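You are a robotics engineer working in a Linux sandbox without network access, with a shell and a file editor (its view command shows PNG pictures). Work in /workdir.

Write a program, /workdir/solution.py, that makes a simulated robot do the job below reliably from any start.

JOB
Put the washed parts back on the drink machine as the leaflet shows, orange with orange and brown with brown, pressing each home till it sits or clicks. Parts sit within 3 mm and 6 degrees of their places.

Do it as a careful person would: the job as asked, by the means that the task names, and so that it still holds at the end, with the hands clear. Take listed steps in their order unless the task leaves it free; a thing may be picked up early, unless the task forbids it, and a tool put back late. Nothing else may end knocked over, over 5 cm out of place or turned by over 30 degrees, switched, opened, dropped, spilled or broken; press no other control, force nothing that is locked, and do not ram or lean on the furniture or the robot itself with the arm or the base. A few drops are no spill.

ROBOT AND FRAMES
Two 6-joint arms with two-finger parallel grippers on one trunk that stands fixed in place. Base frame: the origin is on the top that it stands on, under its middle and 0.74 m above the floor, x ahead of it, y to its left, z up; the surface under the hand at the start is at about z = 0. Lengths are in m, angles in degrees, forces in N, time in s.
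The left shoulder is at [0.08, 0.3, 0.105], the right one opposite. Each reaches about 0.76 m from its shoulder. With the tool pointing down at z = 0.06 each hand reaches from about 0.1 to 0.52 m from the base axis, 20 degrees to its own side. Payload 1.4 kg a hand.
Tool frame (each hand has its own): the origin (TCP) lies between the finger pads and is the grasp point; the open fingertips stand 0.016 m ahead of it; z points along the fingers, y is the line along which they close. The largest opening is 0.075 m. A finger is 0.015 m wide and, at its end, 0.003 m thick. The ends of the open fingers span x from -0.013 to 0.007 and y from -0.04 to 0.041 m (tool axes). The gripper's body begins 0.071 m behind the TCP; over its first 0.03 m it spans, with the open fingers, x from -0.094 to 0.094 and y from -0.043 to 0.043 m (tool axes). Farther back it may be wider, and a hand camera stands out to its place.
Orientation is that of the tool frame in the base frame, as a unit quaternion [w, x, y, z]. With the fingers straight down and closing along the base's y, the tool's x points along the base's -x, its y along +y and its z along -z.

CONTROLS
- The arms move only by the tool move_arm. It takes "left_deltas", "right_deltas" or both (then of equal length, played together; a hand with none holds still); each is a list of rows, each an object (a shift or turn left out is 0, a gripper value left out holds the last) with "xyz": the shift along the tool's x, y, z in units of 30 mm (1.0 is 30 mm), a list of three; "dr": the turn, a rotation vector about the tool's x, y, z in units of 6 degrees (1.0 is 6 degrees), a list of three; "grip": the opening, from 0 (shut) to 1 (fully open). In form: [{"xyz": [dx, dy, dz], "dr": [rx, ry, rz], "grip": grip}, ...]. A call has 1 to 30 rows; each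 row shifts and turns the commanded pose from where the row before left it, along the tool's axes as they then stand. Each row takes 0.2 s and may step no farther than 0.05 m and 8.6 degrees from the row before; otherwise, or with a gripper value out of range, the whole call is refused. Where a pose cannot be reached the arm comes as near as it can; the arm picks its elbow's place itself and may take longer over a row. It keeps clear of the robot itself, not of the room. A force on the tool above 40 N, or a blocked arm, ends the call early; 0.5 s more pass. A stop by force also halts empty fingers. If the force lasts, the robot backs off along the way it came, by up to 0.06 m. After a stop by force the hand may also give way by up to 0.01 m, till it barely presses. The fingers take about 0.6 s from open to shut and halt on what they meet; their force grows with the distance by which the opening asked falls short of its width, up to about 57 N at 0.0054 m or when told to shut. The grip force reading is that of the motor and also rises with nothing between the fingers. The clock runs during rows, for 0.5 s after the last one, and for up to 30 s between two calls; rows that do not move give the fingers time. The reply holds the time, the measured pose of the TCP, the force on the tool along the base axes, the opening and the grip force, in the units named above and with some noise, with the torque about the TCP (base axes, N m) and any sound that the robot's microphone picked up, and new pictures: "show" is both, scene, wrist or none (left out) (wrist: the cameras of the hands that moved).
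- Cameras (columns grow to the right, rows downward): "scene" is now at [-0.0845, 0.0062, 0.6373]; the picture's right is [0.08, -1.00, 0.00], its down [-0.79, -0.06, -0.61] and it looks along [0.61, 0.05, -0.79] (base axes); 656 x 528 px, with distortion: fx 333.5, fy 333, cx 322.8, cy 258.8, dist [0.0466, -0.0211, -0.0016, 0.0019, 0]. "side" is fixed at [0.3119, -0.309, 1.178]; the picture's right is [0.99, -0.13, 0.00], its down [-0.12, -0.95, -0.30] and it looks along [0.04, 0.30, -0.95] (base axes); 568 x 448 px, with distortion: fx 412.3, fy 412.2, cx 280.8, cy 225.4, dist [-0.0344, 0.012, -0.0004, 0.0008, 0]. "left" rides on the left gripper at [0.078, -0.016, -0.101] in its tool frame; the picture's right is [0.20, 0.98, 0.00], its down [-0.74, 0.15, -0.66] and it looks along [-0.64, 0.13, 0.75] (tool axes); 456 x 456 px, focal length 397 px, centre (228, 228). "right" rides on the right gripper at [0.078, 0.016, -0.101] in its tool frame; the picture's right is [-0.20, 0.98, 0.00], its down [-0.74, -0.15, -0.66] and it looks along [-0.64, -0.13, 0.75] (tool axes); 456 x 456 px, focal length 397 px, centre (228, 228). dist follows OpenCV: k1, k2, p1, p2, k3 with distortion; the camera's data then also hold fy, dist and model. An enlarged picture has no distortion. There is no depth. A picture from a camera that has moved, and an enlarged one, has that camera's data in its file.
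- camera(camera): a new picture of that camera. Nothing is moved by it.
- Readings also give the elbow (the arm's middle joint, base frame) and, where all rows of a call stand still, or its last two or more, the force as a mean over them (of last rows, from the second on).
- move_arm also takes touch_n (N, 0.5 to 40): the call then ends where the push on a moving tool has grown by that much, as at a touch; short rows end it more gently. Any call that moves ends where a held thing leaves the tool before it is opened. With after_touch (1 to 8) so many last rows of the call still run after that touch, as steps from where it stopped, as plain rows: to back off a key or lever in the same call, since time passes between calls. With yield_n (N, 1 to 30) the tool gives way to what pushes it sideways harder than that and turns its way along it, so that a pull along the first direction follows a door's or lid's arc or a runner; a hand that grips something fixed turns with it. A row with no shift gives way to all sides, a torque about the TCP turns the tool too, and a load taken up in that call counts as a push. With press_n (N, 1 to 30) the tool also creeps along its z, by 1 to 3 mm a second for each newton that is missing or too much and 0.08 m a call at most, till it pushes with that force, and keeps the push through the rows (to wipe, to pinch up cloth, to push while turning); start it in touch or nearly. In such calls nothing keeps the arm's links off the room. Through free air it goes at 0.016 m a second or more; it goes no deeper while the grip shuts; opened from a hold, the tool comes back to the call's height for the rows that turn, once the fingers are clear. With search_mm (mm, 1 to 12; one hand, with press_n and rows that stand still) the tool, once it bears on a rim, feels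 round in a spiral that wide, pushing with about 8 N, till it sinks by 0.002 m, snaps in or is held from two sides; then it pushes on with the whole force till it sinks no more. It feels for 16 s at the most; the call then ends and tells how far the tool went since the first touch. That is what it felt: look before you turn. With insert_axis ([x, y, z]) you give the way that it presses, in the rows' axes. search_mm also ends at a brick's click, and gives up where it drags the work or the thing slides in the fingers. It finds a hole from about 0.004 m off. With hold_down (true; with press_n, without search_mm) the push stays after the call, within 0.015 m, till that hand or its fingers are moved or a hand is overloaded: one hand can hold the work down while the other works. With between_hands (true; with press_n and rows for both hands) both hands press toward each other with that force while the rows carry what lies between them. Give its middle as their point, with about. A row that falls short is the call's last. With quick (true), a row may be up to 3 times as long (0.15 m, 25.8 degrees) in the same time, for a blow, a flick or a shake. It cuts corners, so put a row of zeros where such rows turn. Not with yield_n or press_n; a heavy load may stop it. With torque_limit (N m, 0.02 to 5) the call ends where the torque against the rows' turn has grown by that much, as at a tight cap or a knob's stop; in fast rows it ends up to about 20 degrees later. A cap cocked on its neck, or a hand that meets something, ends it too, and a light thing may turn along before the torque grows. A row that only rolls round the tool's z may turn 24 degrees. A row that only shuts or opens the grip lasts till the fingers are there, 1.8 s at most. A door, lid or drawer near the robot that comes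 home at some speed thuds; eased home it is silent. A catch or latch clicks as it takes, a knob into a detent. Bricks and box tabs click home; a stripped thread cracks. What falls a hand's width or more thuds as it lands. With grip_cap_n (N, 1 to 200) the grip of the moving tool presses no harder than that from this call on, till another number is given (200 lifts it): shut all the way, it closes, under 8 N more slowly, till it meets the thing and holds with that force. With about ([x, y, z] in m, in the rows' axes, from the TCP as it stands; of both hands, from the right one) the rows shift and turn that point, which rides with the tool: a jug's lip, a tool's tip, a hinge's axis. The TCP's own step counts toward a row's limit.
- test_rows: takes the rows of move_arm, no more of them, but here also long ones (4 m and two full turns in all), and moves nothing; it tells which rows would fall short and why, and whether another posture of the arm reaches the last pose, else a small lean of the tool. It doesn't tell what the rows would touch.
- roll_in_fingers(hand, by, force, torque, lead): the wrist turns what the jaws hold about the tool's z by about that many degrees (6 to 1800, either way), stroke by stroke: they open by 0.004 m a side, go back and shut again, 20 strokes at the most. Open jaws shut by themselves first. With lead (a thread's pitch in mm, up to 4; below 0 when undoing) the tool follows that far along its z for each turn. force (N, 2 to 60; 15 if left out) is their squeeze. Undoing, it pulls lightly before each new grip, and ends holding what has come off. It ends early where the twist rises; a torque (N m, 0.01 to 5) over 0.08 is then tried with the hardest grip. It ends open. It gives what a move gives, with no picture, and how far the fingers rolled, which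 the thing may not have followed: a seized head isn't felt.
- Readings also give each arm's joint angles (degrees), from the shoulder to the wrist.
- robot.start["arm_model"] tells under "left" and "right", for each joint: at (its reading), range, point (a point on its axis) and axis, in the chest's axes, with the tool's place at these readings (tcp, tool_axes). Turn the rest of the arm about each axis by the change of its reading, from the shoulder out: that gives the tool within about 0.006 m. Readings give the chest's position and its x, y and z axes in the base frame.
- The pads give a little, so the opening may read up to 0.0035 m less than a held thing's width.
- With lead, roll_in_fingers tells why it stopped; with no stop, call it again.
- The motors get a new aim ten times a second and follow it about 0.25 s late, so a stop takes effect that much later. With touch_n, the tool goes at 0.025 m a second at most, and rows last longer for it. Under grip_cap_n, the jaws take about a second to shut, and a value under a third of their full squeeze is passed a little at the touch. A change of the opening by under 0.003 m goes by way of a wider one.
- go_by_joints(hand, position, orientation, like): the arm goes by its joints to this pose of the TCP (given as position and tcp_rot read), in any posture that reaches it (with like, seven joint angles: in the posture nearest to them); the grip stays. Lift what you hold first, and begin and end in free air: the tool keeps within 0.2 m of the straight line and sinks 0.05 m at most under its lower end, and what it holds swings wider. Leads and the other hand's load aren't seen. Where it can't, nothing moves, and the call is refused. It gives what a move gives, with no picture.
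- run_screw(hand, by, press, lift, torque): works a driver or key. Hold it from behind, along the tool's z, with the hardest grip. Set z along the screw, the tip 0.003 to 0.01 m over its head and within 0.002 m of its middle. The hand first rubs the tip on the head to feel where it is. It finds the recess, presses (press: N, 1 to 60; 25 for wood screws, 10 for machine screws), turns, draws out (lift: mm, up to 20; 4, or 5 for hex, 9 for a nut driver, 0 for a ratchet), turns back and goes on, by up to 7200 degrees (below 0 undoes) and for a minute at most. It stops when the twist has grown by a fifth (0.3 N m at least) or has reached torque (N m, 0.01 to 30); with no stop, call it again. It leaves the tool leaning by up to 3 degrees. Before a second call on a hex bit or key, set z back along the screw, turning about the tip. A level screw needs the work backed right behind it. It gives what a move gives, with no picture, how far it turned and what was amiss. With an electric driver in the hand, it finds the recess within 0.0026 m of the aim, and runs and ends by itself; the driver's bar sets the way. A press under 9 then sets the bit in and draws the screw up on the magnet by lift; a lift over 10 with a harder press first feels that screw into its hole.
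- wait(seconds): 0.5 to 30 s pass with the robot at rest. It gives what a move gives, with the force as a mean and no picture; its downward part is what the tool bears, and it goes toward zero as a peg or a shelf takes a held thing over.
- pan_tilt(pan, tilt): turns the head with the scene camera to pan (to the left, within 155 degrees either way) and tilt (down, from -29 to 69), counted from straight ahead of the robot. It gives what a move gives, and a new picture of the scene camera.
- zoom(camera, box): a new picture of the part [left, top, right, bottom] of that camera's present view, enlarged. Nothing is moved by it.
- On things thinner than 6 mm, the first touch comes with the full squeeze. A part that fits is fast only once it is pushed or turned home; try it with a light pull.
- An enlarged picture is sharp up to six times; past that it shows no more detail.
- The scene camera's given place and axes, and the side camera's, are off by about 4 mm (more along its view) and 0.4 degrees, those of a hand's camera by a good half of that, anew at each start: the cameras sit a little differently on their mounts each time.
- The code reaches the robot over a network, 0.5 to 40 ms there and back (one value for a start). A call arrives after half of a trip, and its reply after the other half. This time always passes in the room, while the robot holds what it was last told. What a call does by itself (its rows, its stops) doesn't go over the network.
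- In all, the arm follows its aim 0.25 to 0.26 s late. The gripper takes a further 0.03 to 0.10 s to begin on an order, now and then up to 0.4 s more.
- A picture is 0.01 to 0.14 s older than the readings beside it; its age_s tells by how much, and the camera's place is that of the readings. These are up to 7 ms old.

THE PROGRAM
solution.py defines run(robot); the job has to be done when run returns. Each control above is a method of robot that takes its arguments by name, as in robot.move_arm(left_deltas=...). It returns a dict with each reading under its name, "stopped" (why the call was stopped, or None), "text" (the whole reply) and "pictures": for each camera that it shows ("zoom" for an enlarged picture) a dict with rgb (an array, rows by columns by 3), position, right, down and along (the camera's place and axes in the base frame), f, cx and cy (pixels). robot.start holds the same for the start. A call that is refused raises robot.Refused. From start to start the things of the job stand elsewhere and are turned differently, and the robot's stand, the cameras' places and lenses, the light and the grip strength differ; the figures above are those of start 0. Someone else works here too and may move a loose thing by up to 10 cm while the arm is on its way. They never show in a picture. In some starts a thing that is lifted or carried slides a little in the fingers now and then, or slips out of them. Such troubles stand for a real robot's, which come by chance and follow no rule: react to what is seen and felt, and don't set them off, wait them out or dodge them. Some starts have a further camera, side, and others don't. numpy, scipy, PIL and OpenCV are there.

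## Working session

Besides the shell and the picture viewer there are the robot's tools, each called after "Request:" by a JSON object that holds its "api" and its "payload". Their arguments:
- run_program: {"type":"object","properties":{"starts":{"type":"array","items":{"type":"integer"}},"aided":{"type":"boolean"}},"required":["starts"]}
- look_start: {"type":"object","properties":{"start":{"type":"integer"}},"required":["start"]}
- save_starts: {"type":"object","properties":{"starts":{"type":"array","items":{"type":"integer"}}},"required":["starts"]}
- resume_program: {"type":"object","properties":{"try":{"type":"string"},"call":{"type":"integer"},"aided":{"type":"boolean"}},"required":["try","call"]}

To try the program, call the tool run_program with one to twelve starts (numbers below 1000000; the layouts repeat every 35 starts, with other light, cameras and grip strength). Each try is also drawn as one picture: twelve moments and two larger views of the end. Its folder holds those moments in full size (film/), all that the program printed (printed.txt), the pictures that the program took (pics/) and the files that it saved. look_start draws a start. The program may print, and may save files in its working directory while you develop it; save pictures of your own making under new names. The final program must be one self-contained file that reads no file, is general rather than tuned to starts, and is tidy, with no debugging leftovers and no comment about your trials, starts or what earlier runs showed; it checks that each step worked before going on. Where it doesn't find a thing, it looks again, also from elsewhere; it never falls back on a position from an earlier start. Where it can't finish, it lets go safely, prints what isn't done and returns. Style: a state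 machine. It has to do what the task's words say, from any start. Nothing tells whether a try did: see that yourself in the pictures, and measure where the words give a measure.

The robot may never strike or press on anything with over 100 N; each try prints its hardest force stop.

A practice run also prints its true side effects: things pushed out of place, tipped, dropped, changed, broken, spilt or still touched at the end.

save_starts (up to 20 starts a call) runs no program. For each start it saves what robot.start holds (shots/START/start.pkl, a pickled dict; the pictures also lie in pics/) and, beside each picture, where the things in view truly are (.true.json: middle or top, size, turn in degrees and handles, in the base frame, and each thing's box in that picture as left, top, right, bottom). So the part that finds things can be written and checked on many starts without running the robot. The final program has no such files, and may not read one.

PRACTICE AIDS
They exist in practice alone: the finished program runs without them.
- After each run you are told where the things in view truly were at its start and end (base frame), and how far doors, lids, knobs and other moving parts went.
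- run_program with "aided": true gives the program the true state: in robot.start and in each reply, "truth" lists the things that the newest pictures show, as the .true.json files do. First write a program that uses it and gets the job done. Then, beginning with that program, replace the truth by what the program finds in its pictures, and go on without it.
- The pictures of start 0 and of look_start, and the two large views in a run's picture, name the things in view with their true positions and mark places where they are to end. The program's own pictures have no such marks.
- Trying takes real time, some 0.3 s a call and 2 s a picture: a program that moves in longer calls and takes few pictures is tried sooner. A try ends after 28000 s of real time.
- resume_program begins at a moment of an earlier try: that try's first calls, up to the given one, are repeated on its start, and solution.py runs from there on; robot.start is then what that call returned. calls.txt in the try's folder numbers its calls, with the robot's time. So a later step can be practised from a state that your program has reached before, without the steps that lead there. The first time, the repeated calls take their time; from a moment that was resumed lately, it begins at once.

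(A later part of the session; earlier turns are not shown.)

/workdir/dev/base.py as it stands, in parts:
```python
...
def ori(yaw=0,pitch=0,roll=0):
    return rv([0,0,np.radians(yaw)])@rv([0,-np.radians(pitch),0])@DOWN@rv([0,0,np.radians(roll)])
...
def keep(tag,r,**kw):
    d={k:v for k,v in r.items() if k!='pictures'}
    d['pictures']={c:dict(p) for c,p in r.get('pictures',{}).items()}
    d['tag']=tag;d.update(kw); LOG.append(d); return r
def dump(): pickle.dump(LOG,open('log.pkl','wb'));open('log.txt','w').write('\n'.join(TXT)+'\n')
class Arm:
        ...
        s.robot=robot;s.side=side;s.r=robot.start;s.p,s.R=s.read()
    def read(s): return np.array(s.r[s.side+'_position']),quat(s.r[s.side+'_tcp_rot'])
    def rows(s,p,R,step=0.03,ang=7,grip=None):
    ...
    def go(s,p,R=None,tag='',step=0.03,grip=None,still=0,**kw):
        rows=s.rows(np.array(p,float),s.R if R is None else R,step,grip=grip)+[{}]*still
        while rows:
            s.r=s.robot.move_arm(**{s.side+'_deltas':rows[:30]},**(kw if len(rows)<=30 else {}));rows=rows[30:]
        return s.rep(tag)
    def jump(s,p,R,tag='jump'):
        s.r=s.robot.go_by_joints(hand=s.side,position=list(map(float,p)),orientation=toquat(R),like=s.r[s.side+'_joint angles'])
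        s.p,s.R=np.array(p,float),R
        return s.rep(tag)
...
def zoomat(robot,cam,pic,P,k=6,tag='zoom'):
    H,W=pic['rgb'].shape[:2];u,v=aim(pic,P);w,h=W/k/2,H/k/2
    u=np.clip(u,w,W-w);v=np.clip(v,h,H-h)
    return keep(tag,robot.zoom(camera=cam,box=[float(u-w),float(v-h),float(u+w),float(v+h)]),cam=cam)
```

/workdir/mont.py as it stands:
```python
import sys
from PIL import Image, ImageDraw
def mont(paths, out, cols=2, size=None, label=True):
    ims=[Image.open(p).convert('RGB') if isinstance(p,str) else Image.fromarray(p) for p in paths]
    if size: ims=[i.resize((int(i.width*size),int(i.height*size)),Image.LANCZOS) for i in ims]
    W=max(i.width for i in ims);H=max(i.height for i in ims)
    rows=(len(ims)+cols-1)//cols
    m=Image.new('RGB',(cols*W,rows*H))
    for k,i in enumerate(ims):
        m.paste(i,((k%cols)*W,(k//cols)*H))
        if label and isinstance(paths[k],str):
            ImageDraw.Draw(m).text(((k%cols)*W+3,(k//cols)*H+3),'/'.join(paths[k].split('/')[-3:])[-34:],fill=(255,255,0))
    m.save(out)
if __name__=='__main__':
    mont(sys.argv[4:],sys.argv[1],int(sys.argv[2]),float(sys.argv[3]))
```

```bash
cd /workdir; mkdir -p src; cat > src/10_geometry.py <<'EOF'
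import cv2
import numpy as np
from scipy.spatial import ConvexHull
from scipy.spatial.transform import Rotation

MM = 0.001
DEG = np.pi / 180


# --------------------------------------------------------------------------
# Rigid motions
# --------------------------------------------------------------------------

def turn(vector):
    """Rotation matrix of a rotation vector."""
    return cv2.Rodrigues(np.asarray(vector, float).reshape(3, 1))[0]


def turn_vector(matrix):
    return Rotation.from_matrix(matrix).as_rotvec()


def pose(matrix=None, position=(0, 0, 0)):
    result = np.eye(4)
    if matrix is not None:
        result[:3, :3] = matrix
    result[:3, 3] = position
    return result


def shift(x=0.0, y=0.0, z=0.0):
    """A translation, given in mm."""
    return pose(None, np.array([x, y, z]) * MM)


def spin(x=0.0, y=0.0, z=0.0):
    """A rotation, given as a vector in degrees."""
    return pose(turn(np.array([x, y, z]) * DEG))


def inverse(frame):
    return pose(frame[:3, :3].T, -frame[:3, :3].T @ frame[:3, 3])


def carry(frame, points):
    return np.asarray(points) @ frame[:3, :3].T + frame[:3, 3]


def motion(twist):
    return pose(turn(twist[3:]), twist[:3])


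def difference(a, b):
    """The shift and turn that take pose a to pose b, in a's axes."""
    between = inverse(a) @ b
    return np.r_[between[:3, 3], turn_vector(between[:3, :3])]


def blend(a, b, share):
    return a @ motion(difference(a, b) * share)


def heading(frame):
    return np.arctan2(frame[1, 0], frame[0, 0]) / DEG


def lean(frame):
    return np.arccos(np.clip(frame[2, 2], -1, 1)) / DEG


def unit(vectors):
    return vectors / np.maximum(np.linalg.norm(vectors, axis=-1, keepdims=True), 1e-12)


def spread(xy, z, tilt, yaw):
    """Standard deviations of a pose, given in mm and degrees."""
    return np.array([xy * MM, xy * MM, z * MM, tilt * DEG, tilt * DEG, yaw * DEG])


class Frame:
    """A pose relative to a parent frame."""

    def __init__(self, local=None, parent=None):
        self.local = np.eye(4) if local is None else local
        self.parent = parent

    @property
    def world(self):
        return self.local if self.parent is None else self.parent.world @ self.local

    def put(self, world):
        self.local = world if self.parent is None else inverse(self.parent.world) @ world

    def attach(self, parent):
        world = self.world
        self.parent = parent
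        self.put(world)

    def rides_on(self, other):
        return self is other or (self.parent is not None and self.parent.rides_on(other))


EOF
cat > src/20_solids.py <<'EOF'
# --------------------------------------------------------------------------
# Solids: what a ray meets, and where the edges run (measures in mm)
# --------------------------------------------------------------------------

EDGE_STEP = 1.237 * MM
FAR = 9.0
UNKNOWN = (-1, -1, -1)
AXES = {"z": np.eye(3), "x": turn([0, 90 * DEG, 0]), "y": turn([-90 * DEG, 0, 0])}


def along_line(a, b):
    count = int(np.linalg.norm(b - a) / EDGE_STEP) + 1
    share = (np.arange(count)[:, None] + 0.5) / count
    return a + (b - a) * share, np.tile(unit(b - a), (count, 1))


class Block:
    """A convex piece; a plain one hides what is behind it but shows no edges."""

    def __init__(self, corners, colour, plain=False):
        self.corners = np.asarray(corners, float) * MM
        self.colour = colour
        hull = ConvexHull(self.corners)
        planes = hull.equations
        self.planes = planes[np.unique(planes.round(6), axis=0, return_index=True)[1]]
        creases = {tuple(sorted(set(hull.simplices[i]) & set(hull.simplices[j])))
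                   for i, beside in enumerate(hull.neighbors) for j in beside
                   if planes[i, :3] @ planes[j, :3] < 0.97}
        self.lines = [] if plain else [along_line(*self.corners[list(ends)])
                                       for ends in sorted(creases)]


def box(xs, ys, zs, colour, plain=False):
    return Block([(x, y, z) for x in xs for y in ys for z in zs], colour, plain)


class Turned:
    """A piece turned about an axis from a profile of (radius, height) points."""

    def __init__(self, profile, colour, at=(0, 0, 0), axis="z", plain=False):
        self.profile = np.asarray(profile, float) * MM
        self.colour = colour
        self.plain = plain
        self.place = pose(AXES[axis], np.asarray(at) * MM)
        radius, heights = self.profile[:, 0].max(), self.profile[:, 1]
        self.corners = carry(self.place, [(x, y, z) for x in (-radius, radius) for y in (-radius, radius)
                                          for z in (heights.min(), heights.max())])
        self.lines = [] if plain else [self.circle(r, h) for r, h in self.profile if r > 0]

    def circle(self, radius, height):
        angle = np.linspace(0, 2 * np.pi, int(2 * np.pi * radius / EDGE_STEP) + 1, endpoint=False)
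        cos, sin, zero = np.cos(angle), np.sin(angle), np.zeros_like(angle)
        return (carry(self.place, np.c_[radius * cos, radius * sin, zero + height]),
                np.c_[-sin, cos, zero] @ self.place[:3, :3].T)

    def outline(self, eye):
        """The lines along which the sides turn away from the eye."""
        x, y, z = carry(inverse(self.place), eye)
        lines = []
        for (r0, h0), (r1, h1) in zip(self.profile, self.profile[1:]):
            if self.plain or h0 == h1:
                continue
            ratio = (r0 + (r1 - r0) * (z - h0) / (h1 - h0)) / np.hypot(x, y)
            for side in (-1, 1) if abs(ratio) < 1 else ():
                angle = np.arctan2(y, x) + side * np.arccos(ratio)
                ends = [(r * np.cos(angle), r * np.sin(angle), h) for r, h in ((r0, h0), (r1, h1))]
                lines.append(along_line(*carry(self.place, ends)))
        return lines

    def cast(self, eye, rays):
        origin, ways = carry(inverse(self.place), eye), rays @ self.place[:3, :3]
        best, normal = np.full(len(rays), FAR), np.zeros((len(rays), 3))
        for (r0, h0), (r1, h1) in zip(self.profile, self.profile[1:]):
            if h0 == h1:
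                roots = [(h0 - origin[2]) / ways[:, 2]]
            else:
                slope = (r1 - r0) / (h1 - h0)
                radius = r0 + slope * (origin[2] - h0)
                a = ways[:, 0] ** 2 + ways[:, 1] ** 2 - (slope * ways[:, 2]) ** 2
                b = ways[:, :2] @ origin[:2] - radius * slope * ways[:, 2]
                root = np.sqrt(b * b - a * (origin[:2] @ origin[:2] - radius ** 2))
                roots = [(-b - root) / a, (-b + root) / a]
            for depth in roots:
                point = origin + ways * depth[:, None]
                reach = np.hypot(point[:, 0], point[:, 1])
                within = (reach - r0) * (reach - r1) if h0 == h1 else (point[:, 2] - h0) * (point[:, 2] - h1)
                hit = (within <= 0) & (depth > 0) & (depth < best)
                best[hit] = depth[hit]
                normal[hit] = np.c_[point[hit, :2] / reach[hit, None] * (h1 - h0), np.full(hit.sum(), r0 - r1)]
        return best, unit(normal) @ self.place[:3, :3].T


class Shape:
    def __init__(self, *pieces):
        self.blocks = [p for p in pieces if isinstance(p, Block)]
        self.turned = [p for p in pieces if isinstance(p, Turned)]
        self.lines = [line for p in pieces for line in p.lines]
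        corners = np.vstack([p.corners for p in pieces])
        self.low, self.high = corners.min(0), corners.max(0)
        self.middle = (self.low + self.high) / 2
        if self.blocks:
            most = max(len(b.planes) for b in self.blocks)
            self.planes = np.array([np.resize(b.planes, (most, 4)) for b in self.blocks])
            self.colours = np.array([b.colour for b in self.blocks], float)

    def edges(self, eye):
        lines = self.lines + [line for p in self.turned for line in p.outline(eye)]
        if not lines:
            return np.zeros((0, 3)), np.zeros((0, 3))
        return np.vstack([line[0] for line in lines]), np.vstack([line[1] for line in lines])

    def cast(self, eye, rays):
        """Which rays come near, and the depth, normal and colour of what each meets first."""
        ends = (np.array([self.low - MM, self.high + MM]) - eye)[:, None] / rays
        near = np.flatnonzero(ends.max(0).min(1) > np.maximum(ends.min(0).max(1), 0))
        rays = rays[near]
        depth, normal, colour = np.full(len(near), FAR), np.zeros((len(near), 3)), np.zeros((len(near), 3))
        if self.blocks and len(near):
            slope = (rays @ self.planes[..., :3].reshape(-1, 3).T).reshape(len(near), *self.planes.shape[:2])
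            cross = -(self.planes[..., :3] @ eye + self.planes[..., 3]) / slope
            entry = np.where(slope < 0, cross, -FAR)
            enter = entry.max(2)
            enter[(enter > np.where(slope >= 0, cross, FAR).min(2)) | (enter <= 0)] = FAR
            rows, first = np.arange(len(near)), enter.argmin(1)
            depth, colour = enter[rows, first], self.colours[first]
            normal = self.planes[first, entry[rows, first].argmax(1), :3]
        for piece in self.turned if len(near) else ():
            other, facing = piece.cast(eye, rays)
            hit = other < depth
            depth[hit], normal[hit], colour[hit] = other[hit], facing[hit], piece.colour
        return near, depth, normal, colour


class Body(Frame):
    def __init__(self, name, shape, local=None, parent=None):
        super().__init__(local, parent)
        self.name = name
        self.shape = shape

    @property
    def middle(self):
        return carry(self.world, self.shape.middle)


def trace(bodies, eye, rays):
    """Depth, normal and colour of the first surface along each ray."""
    depth = np.full(len(rays), FAR)
    normal = np.tile([0.0, 0.0, 1.0], (len(rays), 1))
    colour = np.full((len(rays), 3), -1.0)
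    with np.errstate(divide="ignore", invalid="ignore"):
        for body in bodies:
            place = body.world
            near, other, facing, tint = body.shape.cast(carry(inverse(place), eye), rays @ place[:3, :3])
            hit = other < depth[near]
            index = near[hit]
            depth[index], normal[index], colour[index] = other[hit], facing[hit] @ place[:3, :3].T, tint[hit]
    return depth, normal * -np.sign((normal * rays).sum(1))[:, None], colour


EOF
cat > src/40_vision.py <<'EOF'
# --------------------------------------------------------------------------
# Vision: fitting the edges of the shapes to those in the pictures
# --------------------------------------------------------------------------

def camera_pose(picture):
    axes = np.array([picture["right"], picture["down"], picture["along"]], float).T
    return pose(Rotation.from_matrix(axes).as_matrix(), picture["position"])


class View(Frame):
    """A picture freed of distortion, taken by a camera that rides on a frame."""

    def __init__(self, picture, parent, local=None):
        super().__init__(local, parent)
        self.focal = np.array([picture["f"], picture.get("fy", picture["f"])], float)
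        self.centre = np.array([picture["cx"], picture["cy"]], float)
        self.rgb = np.asarray(picture["rgb"], np.float32)
        self.size = np.array(self.rgb.shape[1::-1])
        if "dist" in picture:
            lens = np.diag([*self.focal, 1.0])
            lens[:2, 2] = self.centre
            maps = cv2.initUndistortRectifyMap(lens, np.asarray(picture["dist"], float), None, lens,
                                               tuple(map(int, self.size)), cv2.CV_32FC1)
            self.rgb = cv2.remap(self.rgb, *maps, cv2.INTER_LINEAR, borderMode=cv2.BORDER_REPLICATE)
        self.slopes = {}

    def pixels(self, local):
        return local[..., :2] / np.maximum(local[..., 2:], 1e-3) * self.focal + self.centre - 0.5

    def project(self, points):
        return self.pixels(carry(inverse(self.world), points))

    def rays(self, pixels):
        flat = (pixels + 0.5 - self.centre) / self.focal
        return unit(np.c_[flat, np.ones(len(flat))]) @ self.world[:3, :3].T

    def shows(self, pixels, border=3):
        return ((pixels >= border) & (pixels <= self.size - 1 - border)).all(-1)

    def slope(self, blur):
        """Colour gradients across and down the picture, relative to the brightness there."""
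        if blur not in self.slopes:
            smooth = cv2.GaussianBlur(self.rgb, (0, 0), blur)
            level = cv2.GaussianBlur(self.rgb.mean(2), (0, 0), 2 * blur + 3)[..., None] + 25
            parts = [cv2.Sobel(smooth, cv2.CV_32F, dx, 1 - dx) for dx in (1, 0)]
            self.slopes[blur] = np.dstack(parts) * np.float32(np.hypot(blur, 1.0) * 2.5 / 8) / level
        return self.slopes[blur]


class Edges:
    """Points on the edges of a body that a view should show, and the colour step at each."""

    def __init__(self, view, body, scene, gap=5.0):
        self.view, self.body = view, body
        to_view = inverse(view.world) @ body.world
        points, ways = body.shape.edges(inverse(to_view)[:3, 3])
        local = carry(to_view, points)
        pixels = view.pixels(local)
        step = view.pixels(carry(to_view, points + ways * EDGE_STEP)) - pixels
        length = np.minimum(np.linalg.norm(step, axis=1), gap)
        due = np.diff(np.floor(np.cumsum(length) / gap), prepend=0) > 0
        index = np.flatnonzero(due & view.shows(pixels) & (local[:, 2] > 0.03))
        across = unit(step[index])[:, ::-1] * [1, -1]
        eye = view.world[:3, 3]
        sides = np.vstack([pixels[index] + across * offset for offset in (0, -0.9, 0.9)])
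        depth, normal, colour = (a.reshape(3, len(index), *a.shape[1:])
                                 for a in trace(scene, eye, view.rays(sides)))
        distance = np.linalg.norm(local[index], axis=1)
        clear = (depth[0] > distance - 0.7 * MM) & (depth[1:].min(0) > distance - 6 * MM)
        real = ((abs(depth[1] - depth[2]) > 3 * MM) | ((normal[1] * normal[2]).sum(1) < 0.85)
                | (colour[1] != colour[2]).any(1))
        tone = colour * (0.62 + 0.38 * np.clip(normal[..., 2:], -0.3, 1))
        rise = (tone[2] - tone[1]) / ((tone[2] + tone[1]).mean(1, keepdims=True) / 2 + 25)
        known = (colour[1:, :, 0] >= 0).all(0)
        signed = known & (np.linalg.norm(rise, axis=1) > 0.3)
        keep = clear & real
        self.index = index[keep]
        self.points, self.across, self.signed = points[self.index], across[keep], signed[keep]
        tint = unit(np.where(signed[:, None], rise, 1.0))[keep]
        along = self.across[:, ::-1] * [-1, 1]
        self.probes = np.stack([(way[:, :, None] * tint[:, None]).reshape(-1, 6)
                                for way in (self.across, along)], -1).astype(np.float32)
        self.metres = distance[keep] / view.focal[0]

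    def __len__(self):
        return len(self.points)

    def local(self):
        return carry(inverse(self.view.world) @ self.body.world, self.points)

    def contrast(self, slopes):
        """How well gradients (points by trials by 6) agree with the expected edges."""
        both = slopes @ self.probes
        rise = both[..., 0]
        rise = np.maximum(rise, -rise * np.where(self.signed, 0.2, 1.0).astype(np.float32)[:, None])
        return np.maximum(rise - 0.7 * abs(both[..., 1]), 0)

    def match(self, reach):
        """The likeliest edge within reach of each point: its pixel and its strength."""
        blur = 1.0 if reach < 6 else 1.6
        offsets = np.arange(-np.ceil(reach) - 1, np.ceil(reach) + 1.1, 0.5 if reach < 6 else 1.0)
        pixels = self.view.pixels(self.local())
        grid = (pixels[:, None] + offsets[:, None] * self.across[:, None]).astype(np.float32)
        slopes = self.view.slope(blur)
        rise = self.contrast(np.dstack([cv2.remap(slopes[..., k:k + 3], grid, None, cv2.INTER_LINEAR)
                                        for k in (0, 3)]))
        before, middle, after = rise[:, :-2], rise[:, 1:-1], rise[:, 2:]
        merit = strength(middle) * ((middle >= before) & (middle > after))
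        best = (merit * np.exp(-(offsets[1:-1] / reach) ** 2 * 1.5)).argmax(1)
        rows = np.arange(len(self))
        before, middle, after = before[rows, best], middle[rows, best], after[rows, best]
        fine = np.clip((before - after) / (2 * np.minimum(before + after - 2 * middle, -1e-6)), -0.5, 0.5)
        offset = offsets[1:-1][best] + fine * (offsets[1] - offsets[0])
        return pixels + offset[:, None] * self.across, merit[rows, best]

    def misses(self, targets):
        return ((targets - self.view.pixels(self.local())) * self.across).sum(1)

    def jacobian(self, frame):
        """How each point moves across its edge as a frame moves along its own axes."""
        sign = self.body.rides_on(frame) - self.view.rides_on(frame)
        if not sign:
            return np.zeros((len(self), 6))
        local = self.local()
        scaled = self.across * self.view.focal / local[:, 2:]
        push = np.c_[scaled, -(scaled * local[:, :2]).sum(1) / local[:, 2]]
        to_frame = inverse(frame.world) @ self.view.world
        push = push @ to_frame[:3, :3].T
        return sign * np.c_[push, np.cross(carry(to_frame, local), push)]

    def agreement(self):
        """Per point, from 0 to 1: is there an edge just where it is expected?"""
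        targets, merit = self.match(2.5)
        return merit * np.exp(-0.5 * (self.misses(targets) / np.hypot(0.9, 0.4 * MM / self.metres)) ** 2)


def strength(rise):
    return rise * rise / (rise * rise + 0.01)


def edge_sets(views, bodies, scene, gap=5.0):
    sets = [Edges(view, body, scene, gap) for view in views for body in bodies]
    return [edges for edges in sets if len(edges) > 2]


def agreement(sets):
    return float(np.concatenate([edges.agreement() for edges in sets]).mean()) if sets else 0.0


def refine(sets, priors, reaches):
    """Move the frames in priors {frame: (expected pose, spread)} till the edges lie on the pictures' own.

    Returns the remaining uncertainty of each frame."""
    frames = list(priors)
    for reach in reaches:
        matches = [edges.match(reach) for edges in sets]
        for _ in range(2):
            stiffness = np.concatenate([priors[frame][1] for frame in frames]) ** -2.0
            normal = np.diag(stiffness)
            pull = stiffness * np.concatenate([difference(frame.local, priors[frame][0]) for frame in frames])
            for edges, (targets, merit) in zip(sets, matches):
                miss = edges.misses(targets)
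                noise = np.hypot(0.6, 0.25 * MM / edges.metres)
                weight = merit / (1 + (miss / np.maximum(noise, reach / 3)) ** 2) ** 2 / noise ** 2 / 3
                jacobian = np.hstack([edges.jacobian(frame) for frame in frames])
                normal += jacobian.T @ (jacobian * weight[:, None])
                pull += jacobian.T @ (weight * miss)
            for frame, step in zip(frames, np.linalg.solve(normal, pull).reshape(-1, 6)):
                frame.local = frame.local @ motion(step)
    return dict(zip(frames, np.sqrt(np.diag(np.linalg.inv(normal))).reshape(-1, 6)))


def sweep(sets, frame, trials, blur):
    """Score trial motions of a frame (4 x 4 each) by the edges that they would meet."""
    total, count = np.zeros(len(trials)), 0
    for edges in sets:
        view = edges.view
        if edges.body.rides_on(frame) == view.rides_on(frame):
            continue
        moves = trials if edges.body.rides_on(frame) else np.linalg.inv(trials)
        moves = (inverse(view.world) @ frame.world @ moves @ inverse(frame.world) @ edges.body.world)
        points = np.c_[edges.points, np.ones(len(edges))].astype(np.float32)
        slopes = view.slope(blur).reshape(-1, 6)
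        for first in range(0, len(trials), 1000):
            some = moves[first:first + 1000, :3].astype(np.float32)
            pixels = view.pixels((points @ some.reshape(-1, 4).T).reshape(len(edges), -1, 3))
            cells = np.clip(pixels + 0.5, 0, view.size - 1).astype(np.int32)
            merit = strength(edges.contrast(slopes[cells[..., 1] * view.size[0] + cells[..., 0]]) / 2)
            total[first:first + 1000] += np.where(view.shows(pixels, 0), merit, 0.15).sum(0)
        count += len(edges)
    return total / max(count, 1)


def lattice(*ranges):
    """All motions on a grid: a (limit, step) or None for each of x, y, z (mm) and the turns (degrees)."""
    axes = [np.arange(-int(r[0] / r[1]), int(r[0] / r[1]) + 1) * r[1] if r else [0.0] for r in ranges]
    twists = np.stack(np.meshgrid(*axes, indexing="ij"), -1).reshape(-1, 6)
    moves = np.tile(np.eye(4), (len(twists), 1, 1))
    moves[:, :3, :3] = Rotation.from_rotvec(twists[:, 3:] * DEG).as_matrix()
    moves[:, :3, 3] = twists[:, :3] * MM
    return moves


EOF
cat > dev/models0.py <<'EOF'
DARK=(66,66,72);BLACK=(25,25,25);ORANGE=(235,130,35);BROWN=(105,58,48);WHITE=(215,218,215);STEEL=(125,127,138);GREEN=(65,155,95);BLUE=(60,115,185);WOOD=(125,100,65);MAT=(118,135,140);TABLE=(200,182,130)
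PAR=dict(
 machine=dict(w=110,top=170,xf=37,xb=171,sx=-47,sz=124,st=10,hole=8,hy=50,px=-31.5,pz=159,pw=100,pi=92.5,s0=-43,s1=-35.5,bx=-70,bz=6,rz=16,ri=96,rc=-57,rco=100,rx0=43,rx1=164,rw=33,rh=6,rt=4,lx0=56.7,lx1=148.8,lw=22.4),
 canister=dict(x0=-40,x1=70,w=28,h=80,t=3,sx=-70,sw=18,sz0=3,sz=38,hx0=-60,hx1=-48,hw=6.5,bw=9,b0=9,b1=27,lx0=-25,lx1=55,lz0=40,lz1=66,fw=22,fz0=52,fz1=72),
 lid=dict(l=56,w=29,z0=5,z1=9,hl=25,hw=7,h=21),
 chute=dict(x0=-25,x1=25,xb=11,w=20.5,h=43,t=3,ww=20.5),
 nozzle=dict(r=13.5,ri=9,h=32,z0=18,rs=7,zi=24,rb=4.5),
 funnel=dict(r=27,ri=23.5,h=37,z0=23,rs=8,zs=9,zi=25,rb=5,zb=12),
 trap=dict(r=27,ri=14.5,h=15,z0=5,rt=25,zt=12),
 auger=dict(x0=-75.5,x1=-53,r=8,rt=3,xt=68,rtb=5),
 pan=dict(l=47.5,w=95,h=18,t=3,f=2,lz=10,lw=84),
 grille=dict(l=43.5,w=91,t=3,fl=35.5,fw=2,h=21,sl=33.5,sw=2.5,s0=16,sp=11.2,fx=0),
 panel=dict(l=100,w=2.5,h=55,dx=50,dz=30,dr=11),
 matL=dict(x0=-178,x1=192,y0=-133,y1=160,t=8),matR=dict(x0=-178,x1=194,y0=-160,y1=133,t=8),
 stands=dict(nw=14,nz=26,fw=15,fz=20,a0=-37,a1=43,al=4,ao=12.5,ai=7,az=23,ab=15,pl=105,pw=9,pz=20))
class NS:
    def __init__(s,d): s.__dict__.update(d)
def make(kind,tint=ORANGE):
    p=NS(PAR[kind])
    if kind=='machine':
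        P=[box((p.xf,p.xb),(-p.w,p.w),(0,p.top),DARK),box((p.sx,p.xf),(-p.w,p.w),(p.sz-p.st,p.sz),DARK),box((p.bx,p.xf),(-p.w,p.w),(0,p.bz),DARK)]
        for s,c in((1,ORANGE),(-1,BROWN)):
            y=s*p.hy;z=(p.top,p.top+p.rh)
            P+=[Turned([(0,p.sz+.05),(p.hole,p.sz+.05)],BLACK,(0,y,0)),box((p.lx0,p.lx1),(y-p.lw,y+p.lw),(p.top-1,p.top+.1),c),
                box((p.rx0,p.rx0+p.rt),(y-p.rw,y+p.rw),z,DARK),box((p.rx1-p.rt,p.rx1),(y-p.rw,y+p.rw),z,DARK),
                box((p.rx0,p.rx1),(y-p.rw,y-p.rw+p.rt),z,DARK),box((p.rx0,p.rx1),(y+p.rw-p.rt,y+p.rw),z,DARK),
                box((p.sx,p.px),(s*p.pw,s*p.w),(p.sz,p.pz),DARK),box((p.sx,p.s0),(s*p.pi,s*p.pw),(p.sz,p.pz),DARK),box((p.s1,p.px),(s*p.pi,s*p.pw),(p.sz,p.pz),DARK),
                Block([(x,s*yy,zz) for x,yy in((p.bx,p.w),(p.bx,p.rco),(p.rc,p.ri),(p.xf,p.ri),(p.xf,p.w)) for zz in(p.bz,p.rz)],DARK)]
    if kind=='canister':
        W=(-p.w,p.w);X=(p.x0,p.x1);H=(0,p.h);SX=(p.sx,p.x0);SW=(-p.sw,p.sw)
        P=[box((p.x0,p.x0+p.t),W,H,WHITE),box((p.x1-p.t,p.x1),W,H,WHITE),box(X,(-p.w,p.t-p.w),H,WHITE),box(X,(p.w-p.t,p.w),H,WHITE),box((p.x0+1,p.x1-1),(1-p.w,p.w-1),(1,30),WHITE,True),
           box(SX,SW,(p.sz0,p.b0),WHITE),box(SX,(-p.sw,-p.bw),(p.b0,p.b1),WHITE),box(SX,(p.bw,p.sw),(p.b0,p.b1),WHITE),
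           box((p.sx,p.hx0),SW,(p.b1,p.sz),WHITE),box((p.hx1,p.x0),SW,(p.b1,p.sz),WHITE),box((p.hx0,p.hx1),(-p.sw,-p.hw),(p.b1,p.sz),WHITE),box((p.hx0,p.hx1),(p.hw,p.sw),(p.b1,p.sz),WHITE),
           box((p.x0-.1,p.x0+1),(-p.fw,p.fw),(p.fz0,p.fz1),tint)]+[box((p.lx0,p.lx1),(s*(p.w-1),s*(p.w+.1)),(p.lz0,p.lz1),tint) for s in(1,-1)]
    if kind=='lid': P=[box((-p.l,p.l),(-p.w,p.w),(p.z0,p.z1),tint),box((-p.hl,p.hl),(-p.hw,p.hw),(p.z1,p.h),tint),box((-51,51),(-24,24),(0,p.z0),tint)]
    if kind=='chute': P=[box((p.x0,p.x1),(-p.w,p.w),(p.h-p.t,p.h),tint),box((p.x0,p.xb),(-p.ww,p.ww),(0,p.h-p.t),tint)]
    if kind=='nozzle': P=[Turned([(0,0),(p.rs,0),(p.rs,p.z0),(p.r,p.z0),(p.r,p.h),(p.ri,p.h),(p.ri,p.zi),(p.rb,p.zi),(p.rb,1)],BLUE)]
    if kind=='funnel': P=[Turned([(0,0),(p.rs,0),(p.rs,p.zs),(p.r,p.z0),(p.r,p.h),(p.ri,p.h),(p.ri,p.zi),(p.rb,p.zb),(p.rb,1)],WHITE)]
    if kind=='trap': P=[Turned([(p.ri,0),(23,0),(23,p.z0),(p.r,p.z0),(p.r,p.zt),(p.rt,p.h),(p.ri,p.h),(p.ri,.01)],GREEN)]
    if kind=='auger': P=[Turned([(0,p.x0),(p.r,p.x0),(p.r,p.x1),(0,p.x1)],BLACK,axis='x'),Turned([(6,p.x1),(6,p.xt)],UNKNOWN,axis='x',plain=True),Turned([(p.rtb,p.xt),(p.rt,75.5),(0,75.5)],DARK,axis='x')]
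    if kind=='pan':
        X=(-p.l,p.l);W=(-p.w,p.w);H=(0,p.h)
        P=[box(X,W,(0,p.f),STEEL)]+[b for s in(1,-1) for b in(box((s*p.l,s*(p.l-p.t)),W,H,STEEL),box(X,(s*p.w,s*(p.w-p.t)),H,STEEL),box((p.t-p.l,p.l-p.t),(s*p.lw,s*(p.w-p.t)),(p.f,p.lz),STEEL))]
    if kind=='grille':
        P=[box((-p.l,p.l),(-p.w,p.w),(0,p.t),STEEL),box((p.fx-p.fl,p.fx+p.fl),(-p.fw,p.fw),(p.t,p.h),STEEL)]+[box((-p.sl,p.sl),(s*(p.s0+i*p.sp)-p.sw,s*(p.s0+i*p.sp)+p.sw),(p.t-1,p.t+.05),UNKNOWN) for s in(1,-1) for i in range(7)]
    if kind=='panel':
        P=[box((-p.w,p.w),(-p.l,p.l),(0,p.h),WHITE)]+[Turned([(0,-p.w-.2),(p.dr,-p.w-.2)],c,(0,s*p.dx,p.dz),'x') for s,c in((1,ORANGE),(-1,BROWN))]
    if kind in('matL','matR'):
        s=1 if kind=='matL' else -1;q=NS(PAR['stands'])
        P=[box((p.x0,p.x1),(p.y0,p.y1),(0,p.t),MAT),box((-140-q.nw,-140+q.nw),(s*57-q.nw,s*57+q.nw),(p.t,q.nz),WOOD),box((-140-q.fw,-140+q.fw),(-s*10-q.fw,-s*10+q.fw),(p.t,q.fz),WOOD)]
        for x in(q.a0,q.a1):
            y=-s*73;P+=[box((x-q.al,x+q.al),(y-q.ao,y+q.ao),(p.t,q.ab),WOOD)]+[box((x-q.al,x+q.al),(y+k*q.ai,y+k*q.ao),(q.ab,q.az),WOOD) for k in(1,-1)]
        if s<0: P+=[box((25-q.pl,25+q.pl),(113-q.pw,113+q.pw),(p.t,q.pz),WOOD)]
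    return Shape(*P)
LAYOUT=dict(canister=(0,0,8),auger=(0,-73,23),lid=(5,97,8),funnel=(-140,-10,9),nozzle=(-140,57,9),chute=(-138,130,8),trap=(-135,-93,8))
def build(machine,matL,matR):
    B={'table':Body('table',Shape(box((-200,800),(-900,490),(-20,0),TABLE,True))),'machine':Body('machine',make('machine'),machine)}
    B['machine'].kind='machine';B['machine'].tint=None
    for s,n,T,c in((1,'L',matL,ORANGE),(-1,'R',matR,BROWN)):
        m=B['mat'+n]=Body('mat'+n,make('mat'+n),T);m.kind='mat'+n;m.tint=None
        items={k:shift(x,y*s,z) for k,(x,y,z) in LAYOUT.items()}
        items.update({'pan':shift(140,-8,8)} if s>0 else {'grille':shift(140,-22,8),'panel':shift(25,113,8)@spin(z=90)})
        for k,T in items.items():
            b=B[k+n]=Body(k+n,make(k,c),T,m);b.kind=k;b.tint=c
    return B
EOF
cat > dev/util.py <<'EOF'
import glob,pickle,time,sys
import numpy as np,cv2
np.set_printoptions(precision=2,suppress=True,linewidth=200)
def load(g,*files):
    for f in files: exec(compile(open(f).read(),f,'exec'),g)
def overlay(view,sets,k=1,gain=1.0):
    im=np.clip(255*(view.rgb/255*gain)**0.8,0,255).astype(np.uint8)
    if k!=1: im=cv2.resize(im,None,fx=k,fy=k,interpolation=cv2.INTER_CUBIC)
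    im=np.ascontiguousarray(im)
    for e in sets:
        if e.view is not view: continue
        a=e.agreement();px=view.pixels(e.local())
        for (u,v),s in zip((px+.5)*k-.5,a):
            cv2.circle(im,(int(u*8),int(v*8)),7,(0,255,0) if s>.4 else (255,0,255),-1,cv2.LINE_AA,3)
    return im
EOF
cat > dev/fit0.py <<'EOF'
import sys;sys.path[:0]=['dev','.']
from util import *
from mont import mont
load(globals(),'src/10_geometry.py','src/20_solids.py','src/40_vision.py','dev/models0.py')
log=pickle.load(open('runs/005_start0/log.pkl','rb'))
B=build(shift(294,42.5),shift(386,315),shift(438,-253));scene=list(B.values())
cams={};views=[]
for r in log:
    if 'zoom' in r['pictures']:
        p=r['pictures']['zoom'];c=cams.setdefault(r['cam'],Frame(camera_pose(p)));views.append(View(p,c))
bodies=scene[1:]
t=time.time()
for c in cams.values():
    vs=[v for v in views if v.parent is c]
    sets=edge_sets(vs,bodies,scene,12);print('sets',time.time()-t,sum(map(len,sets)))
    tr=lattice(None,None,None,(1,.1),(1,.1),None);s=sweep(sets,c,tr,3.0);print('sweep',time.time()-t,s.max(),np.median(s))
    c0=c.local;c.local=c.local@tr[s.argmax()]
    pri={c:(c0,spread(4,6,.4,.4))}
    refine(sets,pri,(10,8,6,4,3));print('ref',time.time()-t,difference(c0,c.local)*[1e3,1e3,1e3,57,57,57],agreement(sets))
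sets=edge_sets(views,bodies,scene,8)
mont([overlay(views[i],sets) for i in (0,2,7,8,9,11)],'pics/a.png',3)
EOF
python3 dev/fit0.py
```

```text
sets 1.2540137767791748 10549
sweep 2.4464752674102783 0.4816013382609956 0.17980668275308154
ref 5.68393611907959 [-5.54 -4.12  1.7  -0.38  0.38  0.12] 0.4013557319903463
sets 6.467495441436768 4810
sweep 6.795892000198364 0.5386184618527577 0.16211222654630636
ref 7.859986066818237 [-3.71 -7.72  0.85 -0.58 -0.1  -0.02] 0.5213278047759421
```

View /workdir/pics/a.png

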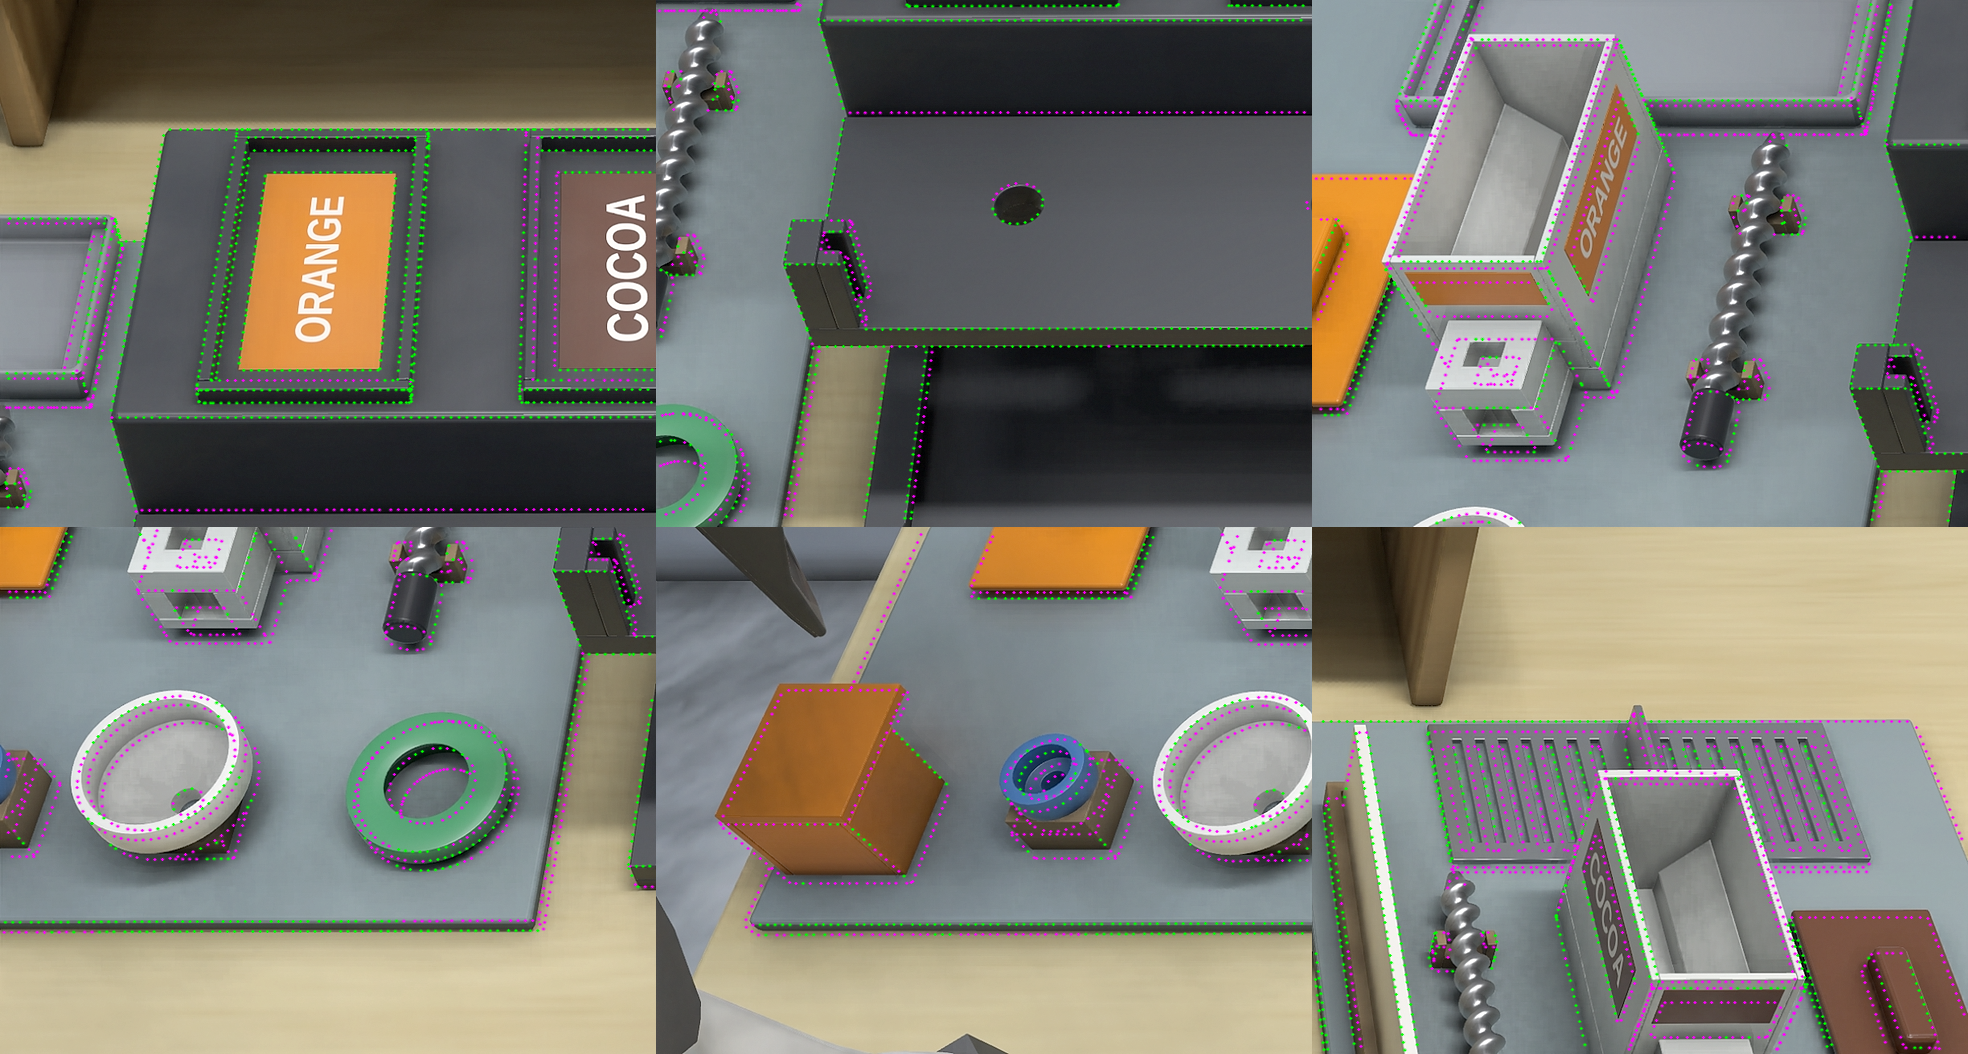

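```bash
cd /workdir; cat dev/base.py > solution.py; cat >> solution.py <<'EOF'
def run(robot):
  try:
    L=Arm(robot,'left');R=Arm(robot,'right')
    T={t['name']:np.array(t['centre']) for t in robot.start['truth']};keep('start',robot.start)
    l=T['orange canister']*[1,1,0];r=T['cocoa canister']*[1,1,0];m=np.array([.3,.04,0])
    for A,sg in((L,1),(R,-1)):
        A.go([0.36,0.3*sg,0.16],ori(0,10),tag='up')
        A.jump([0.15,0.47*sg,0.17],ori(50*sg,10))
    pic=keep('scene',robot.pan_tilt(pan=0,tilt=52))['pictures']['scene']
    for P in [m+(.08,0,.17),m+(-.02,0,.08),l+(.09,0,.03),l+(-.08,-.03,.02),l+(-.08,.08,.02),r+(.09,0,.03),r+(-.08,.04,.02),r+(-.08,-.08,.02)]: zoomat(robot,'scene',pic,P,4,'s')
    sp=keep('side',robot.camera(camera='side'))['pictures']['side']
    for P in [m+(.1,0,.14),m+(-.02,0,.08),l+(.1,0,.03),l+(-.07,-.04,.02),l+(-.07,.08,.02),r+(.1,0.02,.03),r+(-.07,.05,.02),r+(-.07,-.08,.02)]: zoomat(robot,'side',sp,P,5,'side')
    for A,sg in((L,1),(R,-1)):
        A.jump([0.13,0.1*sg,0.15],ori(-60*sg,0))
        for g in (1,.6,.3,0):
            A.go(A.p,tag='grip',grip=g,still=5,show='wrist')
        if sg>0:
            zoomat(robot,'scene',pic,A.p+[0,0,.06],2.5,'hand');zoomat(robot,'side',sp,A.p+[0,0,.06],4,'hand')
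            A.jump([0.13,0.0,0.25],ori(-80,75));A.go(A.p,grip=.5,still=5)
            zoomat(robot,'scene',pic,A.p+[0,.07,0],2,'hand');zoomat(robot,'side',sp,A.p+[0,.07,0],4,'hand')
            A.jump([0.13,0.0,0.25],ori(-80,75,-80))
            zoomat(robot,'scene',pic,A.p+[0,.07,0],2,'hand');zoomat(robot,'side',sp,A.p+[0,.07,0],4,'hand')
        A.jump([0.17,0.1*sg,0.15],ori(-20*sg,20))
        A.go([0.16,0.04+.02*sg,0.09],ori(-10*sg,35),tag='w',still=2,show='wrist')
        A.go([0.18,0.04+.03*sg,0.22],ori(-25*sg,30),tag='w',still=2,show='wrist')
        A.go([0.25,0.04+.03*sg,0.24],ori(-15*sg,30),tag='w',still=2,show='wrist')
        A.go([0.2,0.2*sg,0.22],ori(-15*sg,25))
        A.jump([0.15,0.47*sg,0.17],ori(50*sg,10))
  finally: dump()
EOF
```

```text
(no output)
```

Request:
{"api": "run_program", "payload": {"starts": [12,14,16], "aided": true}}

```text
start 12: the program ran to its end; ended at 51 s after 53 calls; force stops 1, the hardest at 40 N; side effects: none; picture: runs/006_start12/film.png
truly, at the start (base frame, m): mixing funnel middle [0.276, 0.301, 0.028], turned -91.0 degrees; steam trap middle [0.279, 0.218, 0.016], turned -91.0 degrees; auger middle [0.414, 0.235, 0.023], turned -91.0 degrees; mixing funnel middle [0.28, -0.223, 0.028], turned -89.0 degrees; steam trap middle [0.283, -0.14, 0.016], turned -89.0 degrees; auger middle [0.419, -0.157, 0.023], turned -89.0 degrees; drip pan middle [0.556, 0.297, 0.017], turned -91.0 degrees; drip grille middle [0.561, -0.249, 0.019], turned -89.0 degrees; front panel middle [0.443, -0.117, 0.036], turned 1.0 degrees; outlet nozzle middle [0.277, 0.368, 0.025], turned -91.0 degrees; orange canister middle [0.416, 0.308, 0.048], turned -91.0 degrees; powder chute middle [0.281, 0.441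, 0.03], turned -91.0 degrees; canister lid middle [0.423, 0.405, 0.019], turned -91.0 degrees; outlet nozzle middle [0.281, -0.29, 0.025], turned -89.0 degrees; cocoa canister middle [0.42, -0.23, 0.048], turned -89.0 degrees; powder chute middle [0.285, -0.363, 0.03], turned -89.0 degrees
truly, at the end (base frame, m): mixing funnel middle [0.276, 0.301, 0.028], turned -91.0 degrees; steam trap middle [0.279, 0.218, 0.016], turned -91.0 degrees; auger middle [0.414, 0.235, 0.023], turned -91.0 degrees; mixing funnel middle [0.28, -0.223, 0.028], turned -89.0 degrees; steam trap middle [0.283, -0.14, 0.016], turned -89.0 degrees; auger middle [0.419, -0.157, 0.023], turned -89.0 degrees; drip pan middle [0.556, 0.297, 0.017], turned -91.0 degrees; drip grille middle [0.561, -0.249, 0.019], turned -89.0 degrees; front panel middle [0.443, -0.117, 0.036], turned 1.0 degrees; outlet nozzle middle [0.277, 0.368, 0.025], turned -91.0 degrees; orange canister middle [0.416, 0.308, 0.048], turned -91.0 degrees; powder chute middle [0.281, 0.441, 0.03], turned -91.0 degrees; canister lid middle [0.423, 0.405, 0.019], turned -91.0 degrees; outlet nozzle middle [0.281, -0.29, 0.025], turned -89.0 degrees; cocoa canister middle [0.42, -0.23, 0.048], turned -89.0 degrees; powder chute middle [0.285, -0.363, 0.03], turned -89.0 degrees

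start 14: the program ran to its end; ended at 50 s after 53 calls; force stops 0; side effects: none; picture: runs/006_start14/film.png
truly, at the start (base frame, m): mixing funnel middle [0.219, 0.306, 0.028], turned -92.0 degrees; steam trap middle [0.221, 0.223, 0.016], turned -92.0 degrees; auger middle [0.357, 0.238, 0.023], turned -92.0 degrees; mixing funnel middle [0.242, -0.212, 0.028], turned -90.0 degrees; steam trap middle [0.247, -0.129, 0.016], turned -90.0 degrees; auger middle [0.382, -0.148, 0.023], turned -90.0 degrees; drip pan middle [0.499, 0.298, 0.017], turned -92.0 degrees; drip grille middle [0.523, -0.242, 0.019], turned -90.0 degrees; front panel middle [0.407, -0.108, 0.036], turned 0.0 degrees; outlet nozzle middle [0.222, 0.373, 0.025], turned -92.0 degrees; orange canister middle [0.359, 0.311, 0.048], turned -92.0 degrees; powder chute middle [0.226, 0.446, 0.03], turned -92.0 degrees; canister lid middle [0.368, 0.408, 0.019], turned -92.0 degrees; outlet nozzle middle [0.243, -0.279, 0.025], turned -90.0 degrees; cocoa canister middle [0.382, -0.221, 0.048], turned -90.0 degrees; powder chute middle [0.245, -0.352, 0.03], turned -90.0 degrees
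truly, at the end (base frame, m): mixing funnel middle [0.219, 0.306, 0.028], turned -92.0 degrees; steam trap middle [0.221, 0.223, 0.016], turned -92.0 degrees; auger middle [0.357, 0.238, 0.023], turned -92.0 degrees; mixing funnel middle [0.242, -0.212, 0.028], turned -90.0 degrees; steam trap middle [0.247, -0.129, 0.016], turned -90.0 degrees; auger middle [0.382, -0.148, 0.023], turned -90.0 degrees; drip pan middle [0.499, 0.298, 0.017], turned -92.0 degrees; drip grille middle [0.523, -0.242, 0.019], turned -90.0 degrees; front panel middle [0.407, -0.108, 0.036], turned 0.0 degrees; outlet nozzle middle [0.222, 0.373, 0.025], turned -92.0 degrees; orange canister middle [0.359, 0.311, 0.048], turned -92.0 degrees; powder chute middle [0.226, 0.446, 0.03], turned -92.0 degrees; canister lid middle [0.368, 0.408, 0.019], turned -92.0 degrees; outlet nozzle middle [0.243, -0.279, 0.025], turned -90.0 degrees; cocoa canister middle [0.382, -0.221, 0.048], turned -90.0 degrees; powder chute middle [0.245, -0.352, 0.03], turned -90.0 degrees

start 16: the program ran to its end; ended at 51 s after 53 calls; force stops 0; side effects: none; picture: runs/006_start16/film.png
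truly, at the start (base frame, m): mixing funnel middle [0.249, 0.296, 0.028], turned -91.0 degrees; steam trap middle [0.252, 0.213, 0.016], turned -91.0 degrees; auger middle [0.387, 0.23, 0.023], turned -91.0 degrees; mixing funnel middle [0.295, -0.223, 0.028], turned -94.0 degrees; steam trap middle [0.306, -0.141, 0.016], turned -94.0 degrees; auger middle [0.439, -0.171, 0.023], turned -94.0 degrees; drip pan middle [0.529, 0.291, 0.017], turned -91.0 degrees; drip grille middle [0.572, -0.276, 0.019], turned -94.0 degrees; front panel middle [0.467, -0.133, 0.036], turned -4.0 degrees; outlet nozzle middle [0.25, 0.363, 0.025], turned -91.0 degrees; orange canister middle [0.389, 0.303, 0.048], turned -91.0 degrees; powder chute middle [0.254, 0.436, 0.03], turned -91.0 degrees; canister lid middle [0.396, 0.4, 0.019], turned -91.0 degrees; outlet nozzle middle [0.29, -0.29, 0.025], turned -94.0 degrees; cocoa canister middle [0.434, -0.244, 0.048], turned -94.0 degrees; powder chute middle [0.286, -0.363, 0.03], turned -94.0 degrees
truly, at the end (base frame, m): mixing funnel middle [0.249, 0.296, 0.028], turned -91.0 degrees; steam trap middle [0.252, 0.213, 0.016], turned -91.0 degrees; auger middle [0.387, 0.23, 0.023], turned -91.0 degrees; mixing funnel middle [0.295, -0.223, 0.028], turned -94.0 degrees; steam trap middle [0.306, -0.141, 0.016], turned -94.0 degrees; auger middle [0.439, -0.171, 0.023], turned -94.0 degrees; drip pan middle [0.529, 0.291, 0.017], turned -91.0 degrees; drip grille middle [0.572, -0.276, 0.019], turned -94.0 degrees; front panel middle [0.467, -0.133, 0.036], turned -4.0 degrees; outlet nozzle middle [0.25, 0.363, 0.025], turned -91.0 degrees; orange canister middle [0.386, 0.333, 0.048], turned -89.0 degrees; powder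 chute middle [0.254, 0.436, 0.03], turned -91.0 degrees; canister lid middle [0.396, 0.4, 0.019], turned -91.0 degrees; outlet nozzle middle [0.29, -0.29, 0.025], turned -94.0 degrees; cocoa canister middle [0.434, -0.244, 0.048], turned -94.0 degrees; powder chute middle [0.286, -0.363, 0.03], turned -94.0 degrees
```

```bash
cd /workdir; ls runs; grep -ho "hand out of reach.*" runs/00[6-9]*/log.txt | cut -c1-200; python3 - <<'EOF'
import pickle,glob,numpy as np
from mont import mont
log=pickle.load(open(glob.glob('runs/*_start12/log.pkl')[0],'rb'))
g=lambda r:np.clip(255*(list(r['pictures'].values())[0]['rgb']/255)**.7,0,255).astype(np.uint8)
mont([g(r) for r in log if r['tag']=='hand'],'pics/a.png',3,.9)
mont([g(r) for r in log if r['tag'] in('grip','w')][:8],'pics/b.png',4)
print([r['left_width'] for r in log if r['tag']=='grip'])
EOF
```

```text
001_start0
003_start0
004_start0
005_start0
006_start12
006_start14
006_start16
hand out of reach, approached as far as the arm can: row 1 (row 1: the arm can't take that pose from this posture; short by 0.0 m and 3.0 degrees) left joints allow a turn about the tool's z of: [120.
[0.0752, 0.0451, 0.0234, 0.0003, 0.0382, 0.0382, 0.0382, 0.0382]
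```

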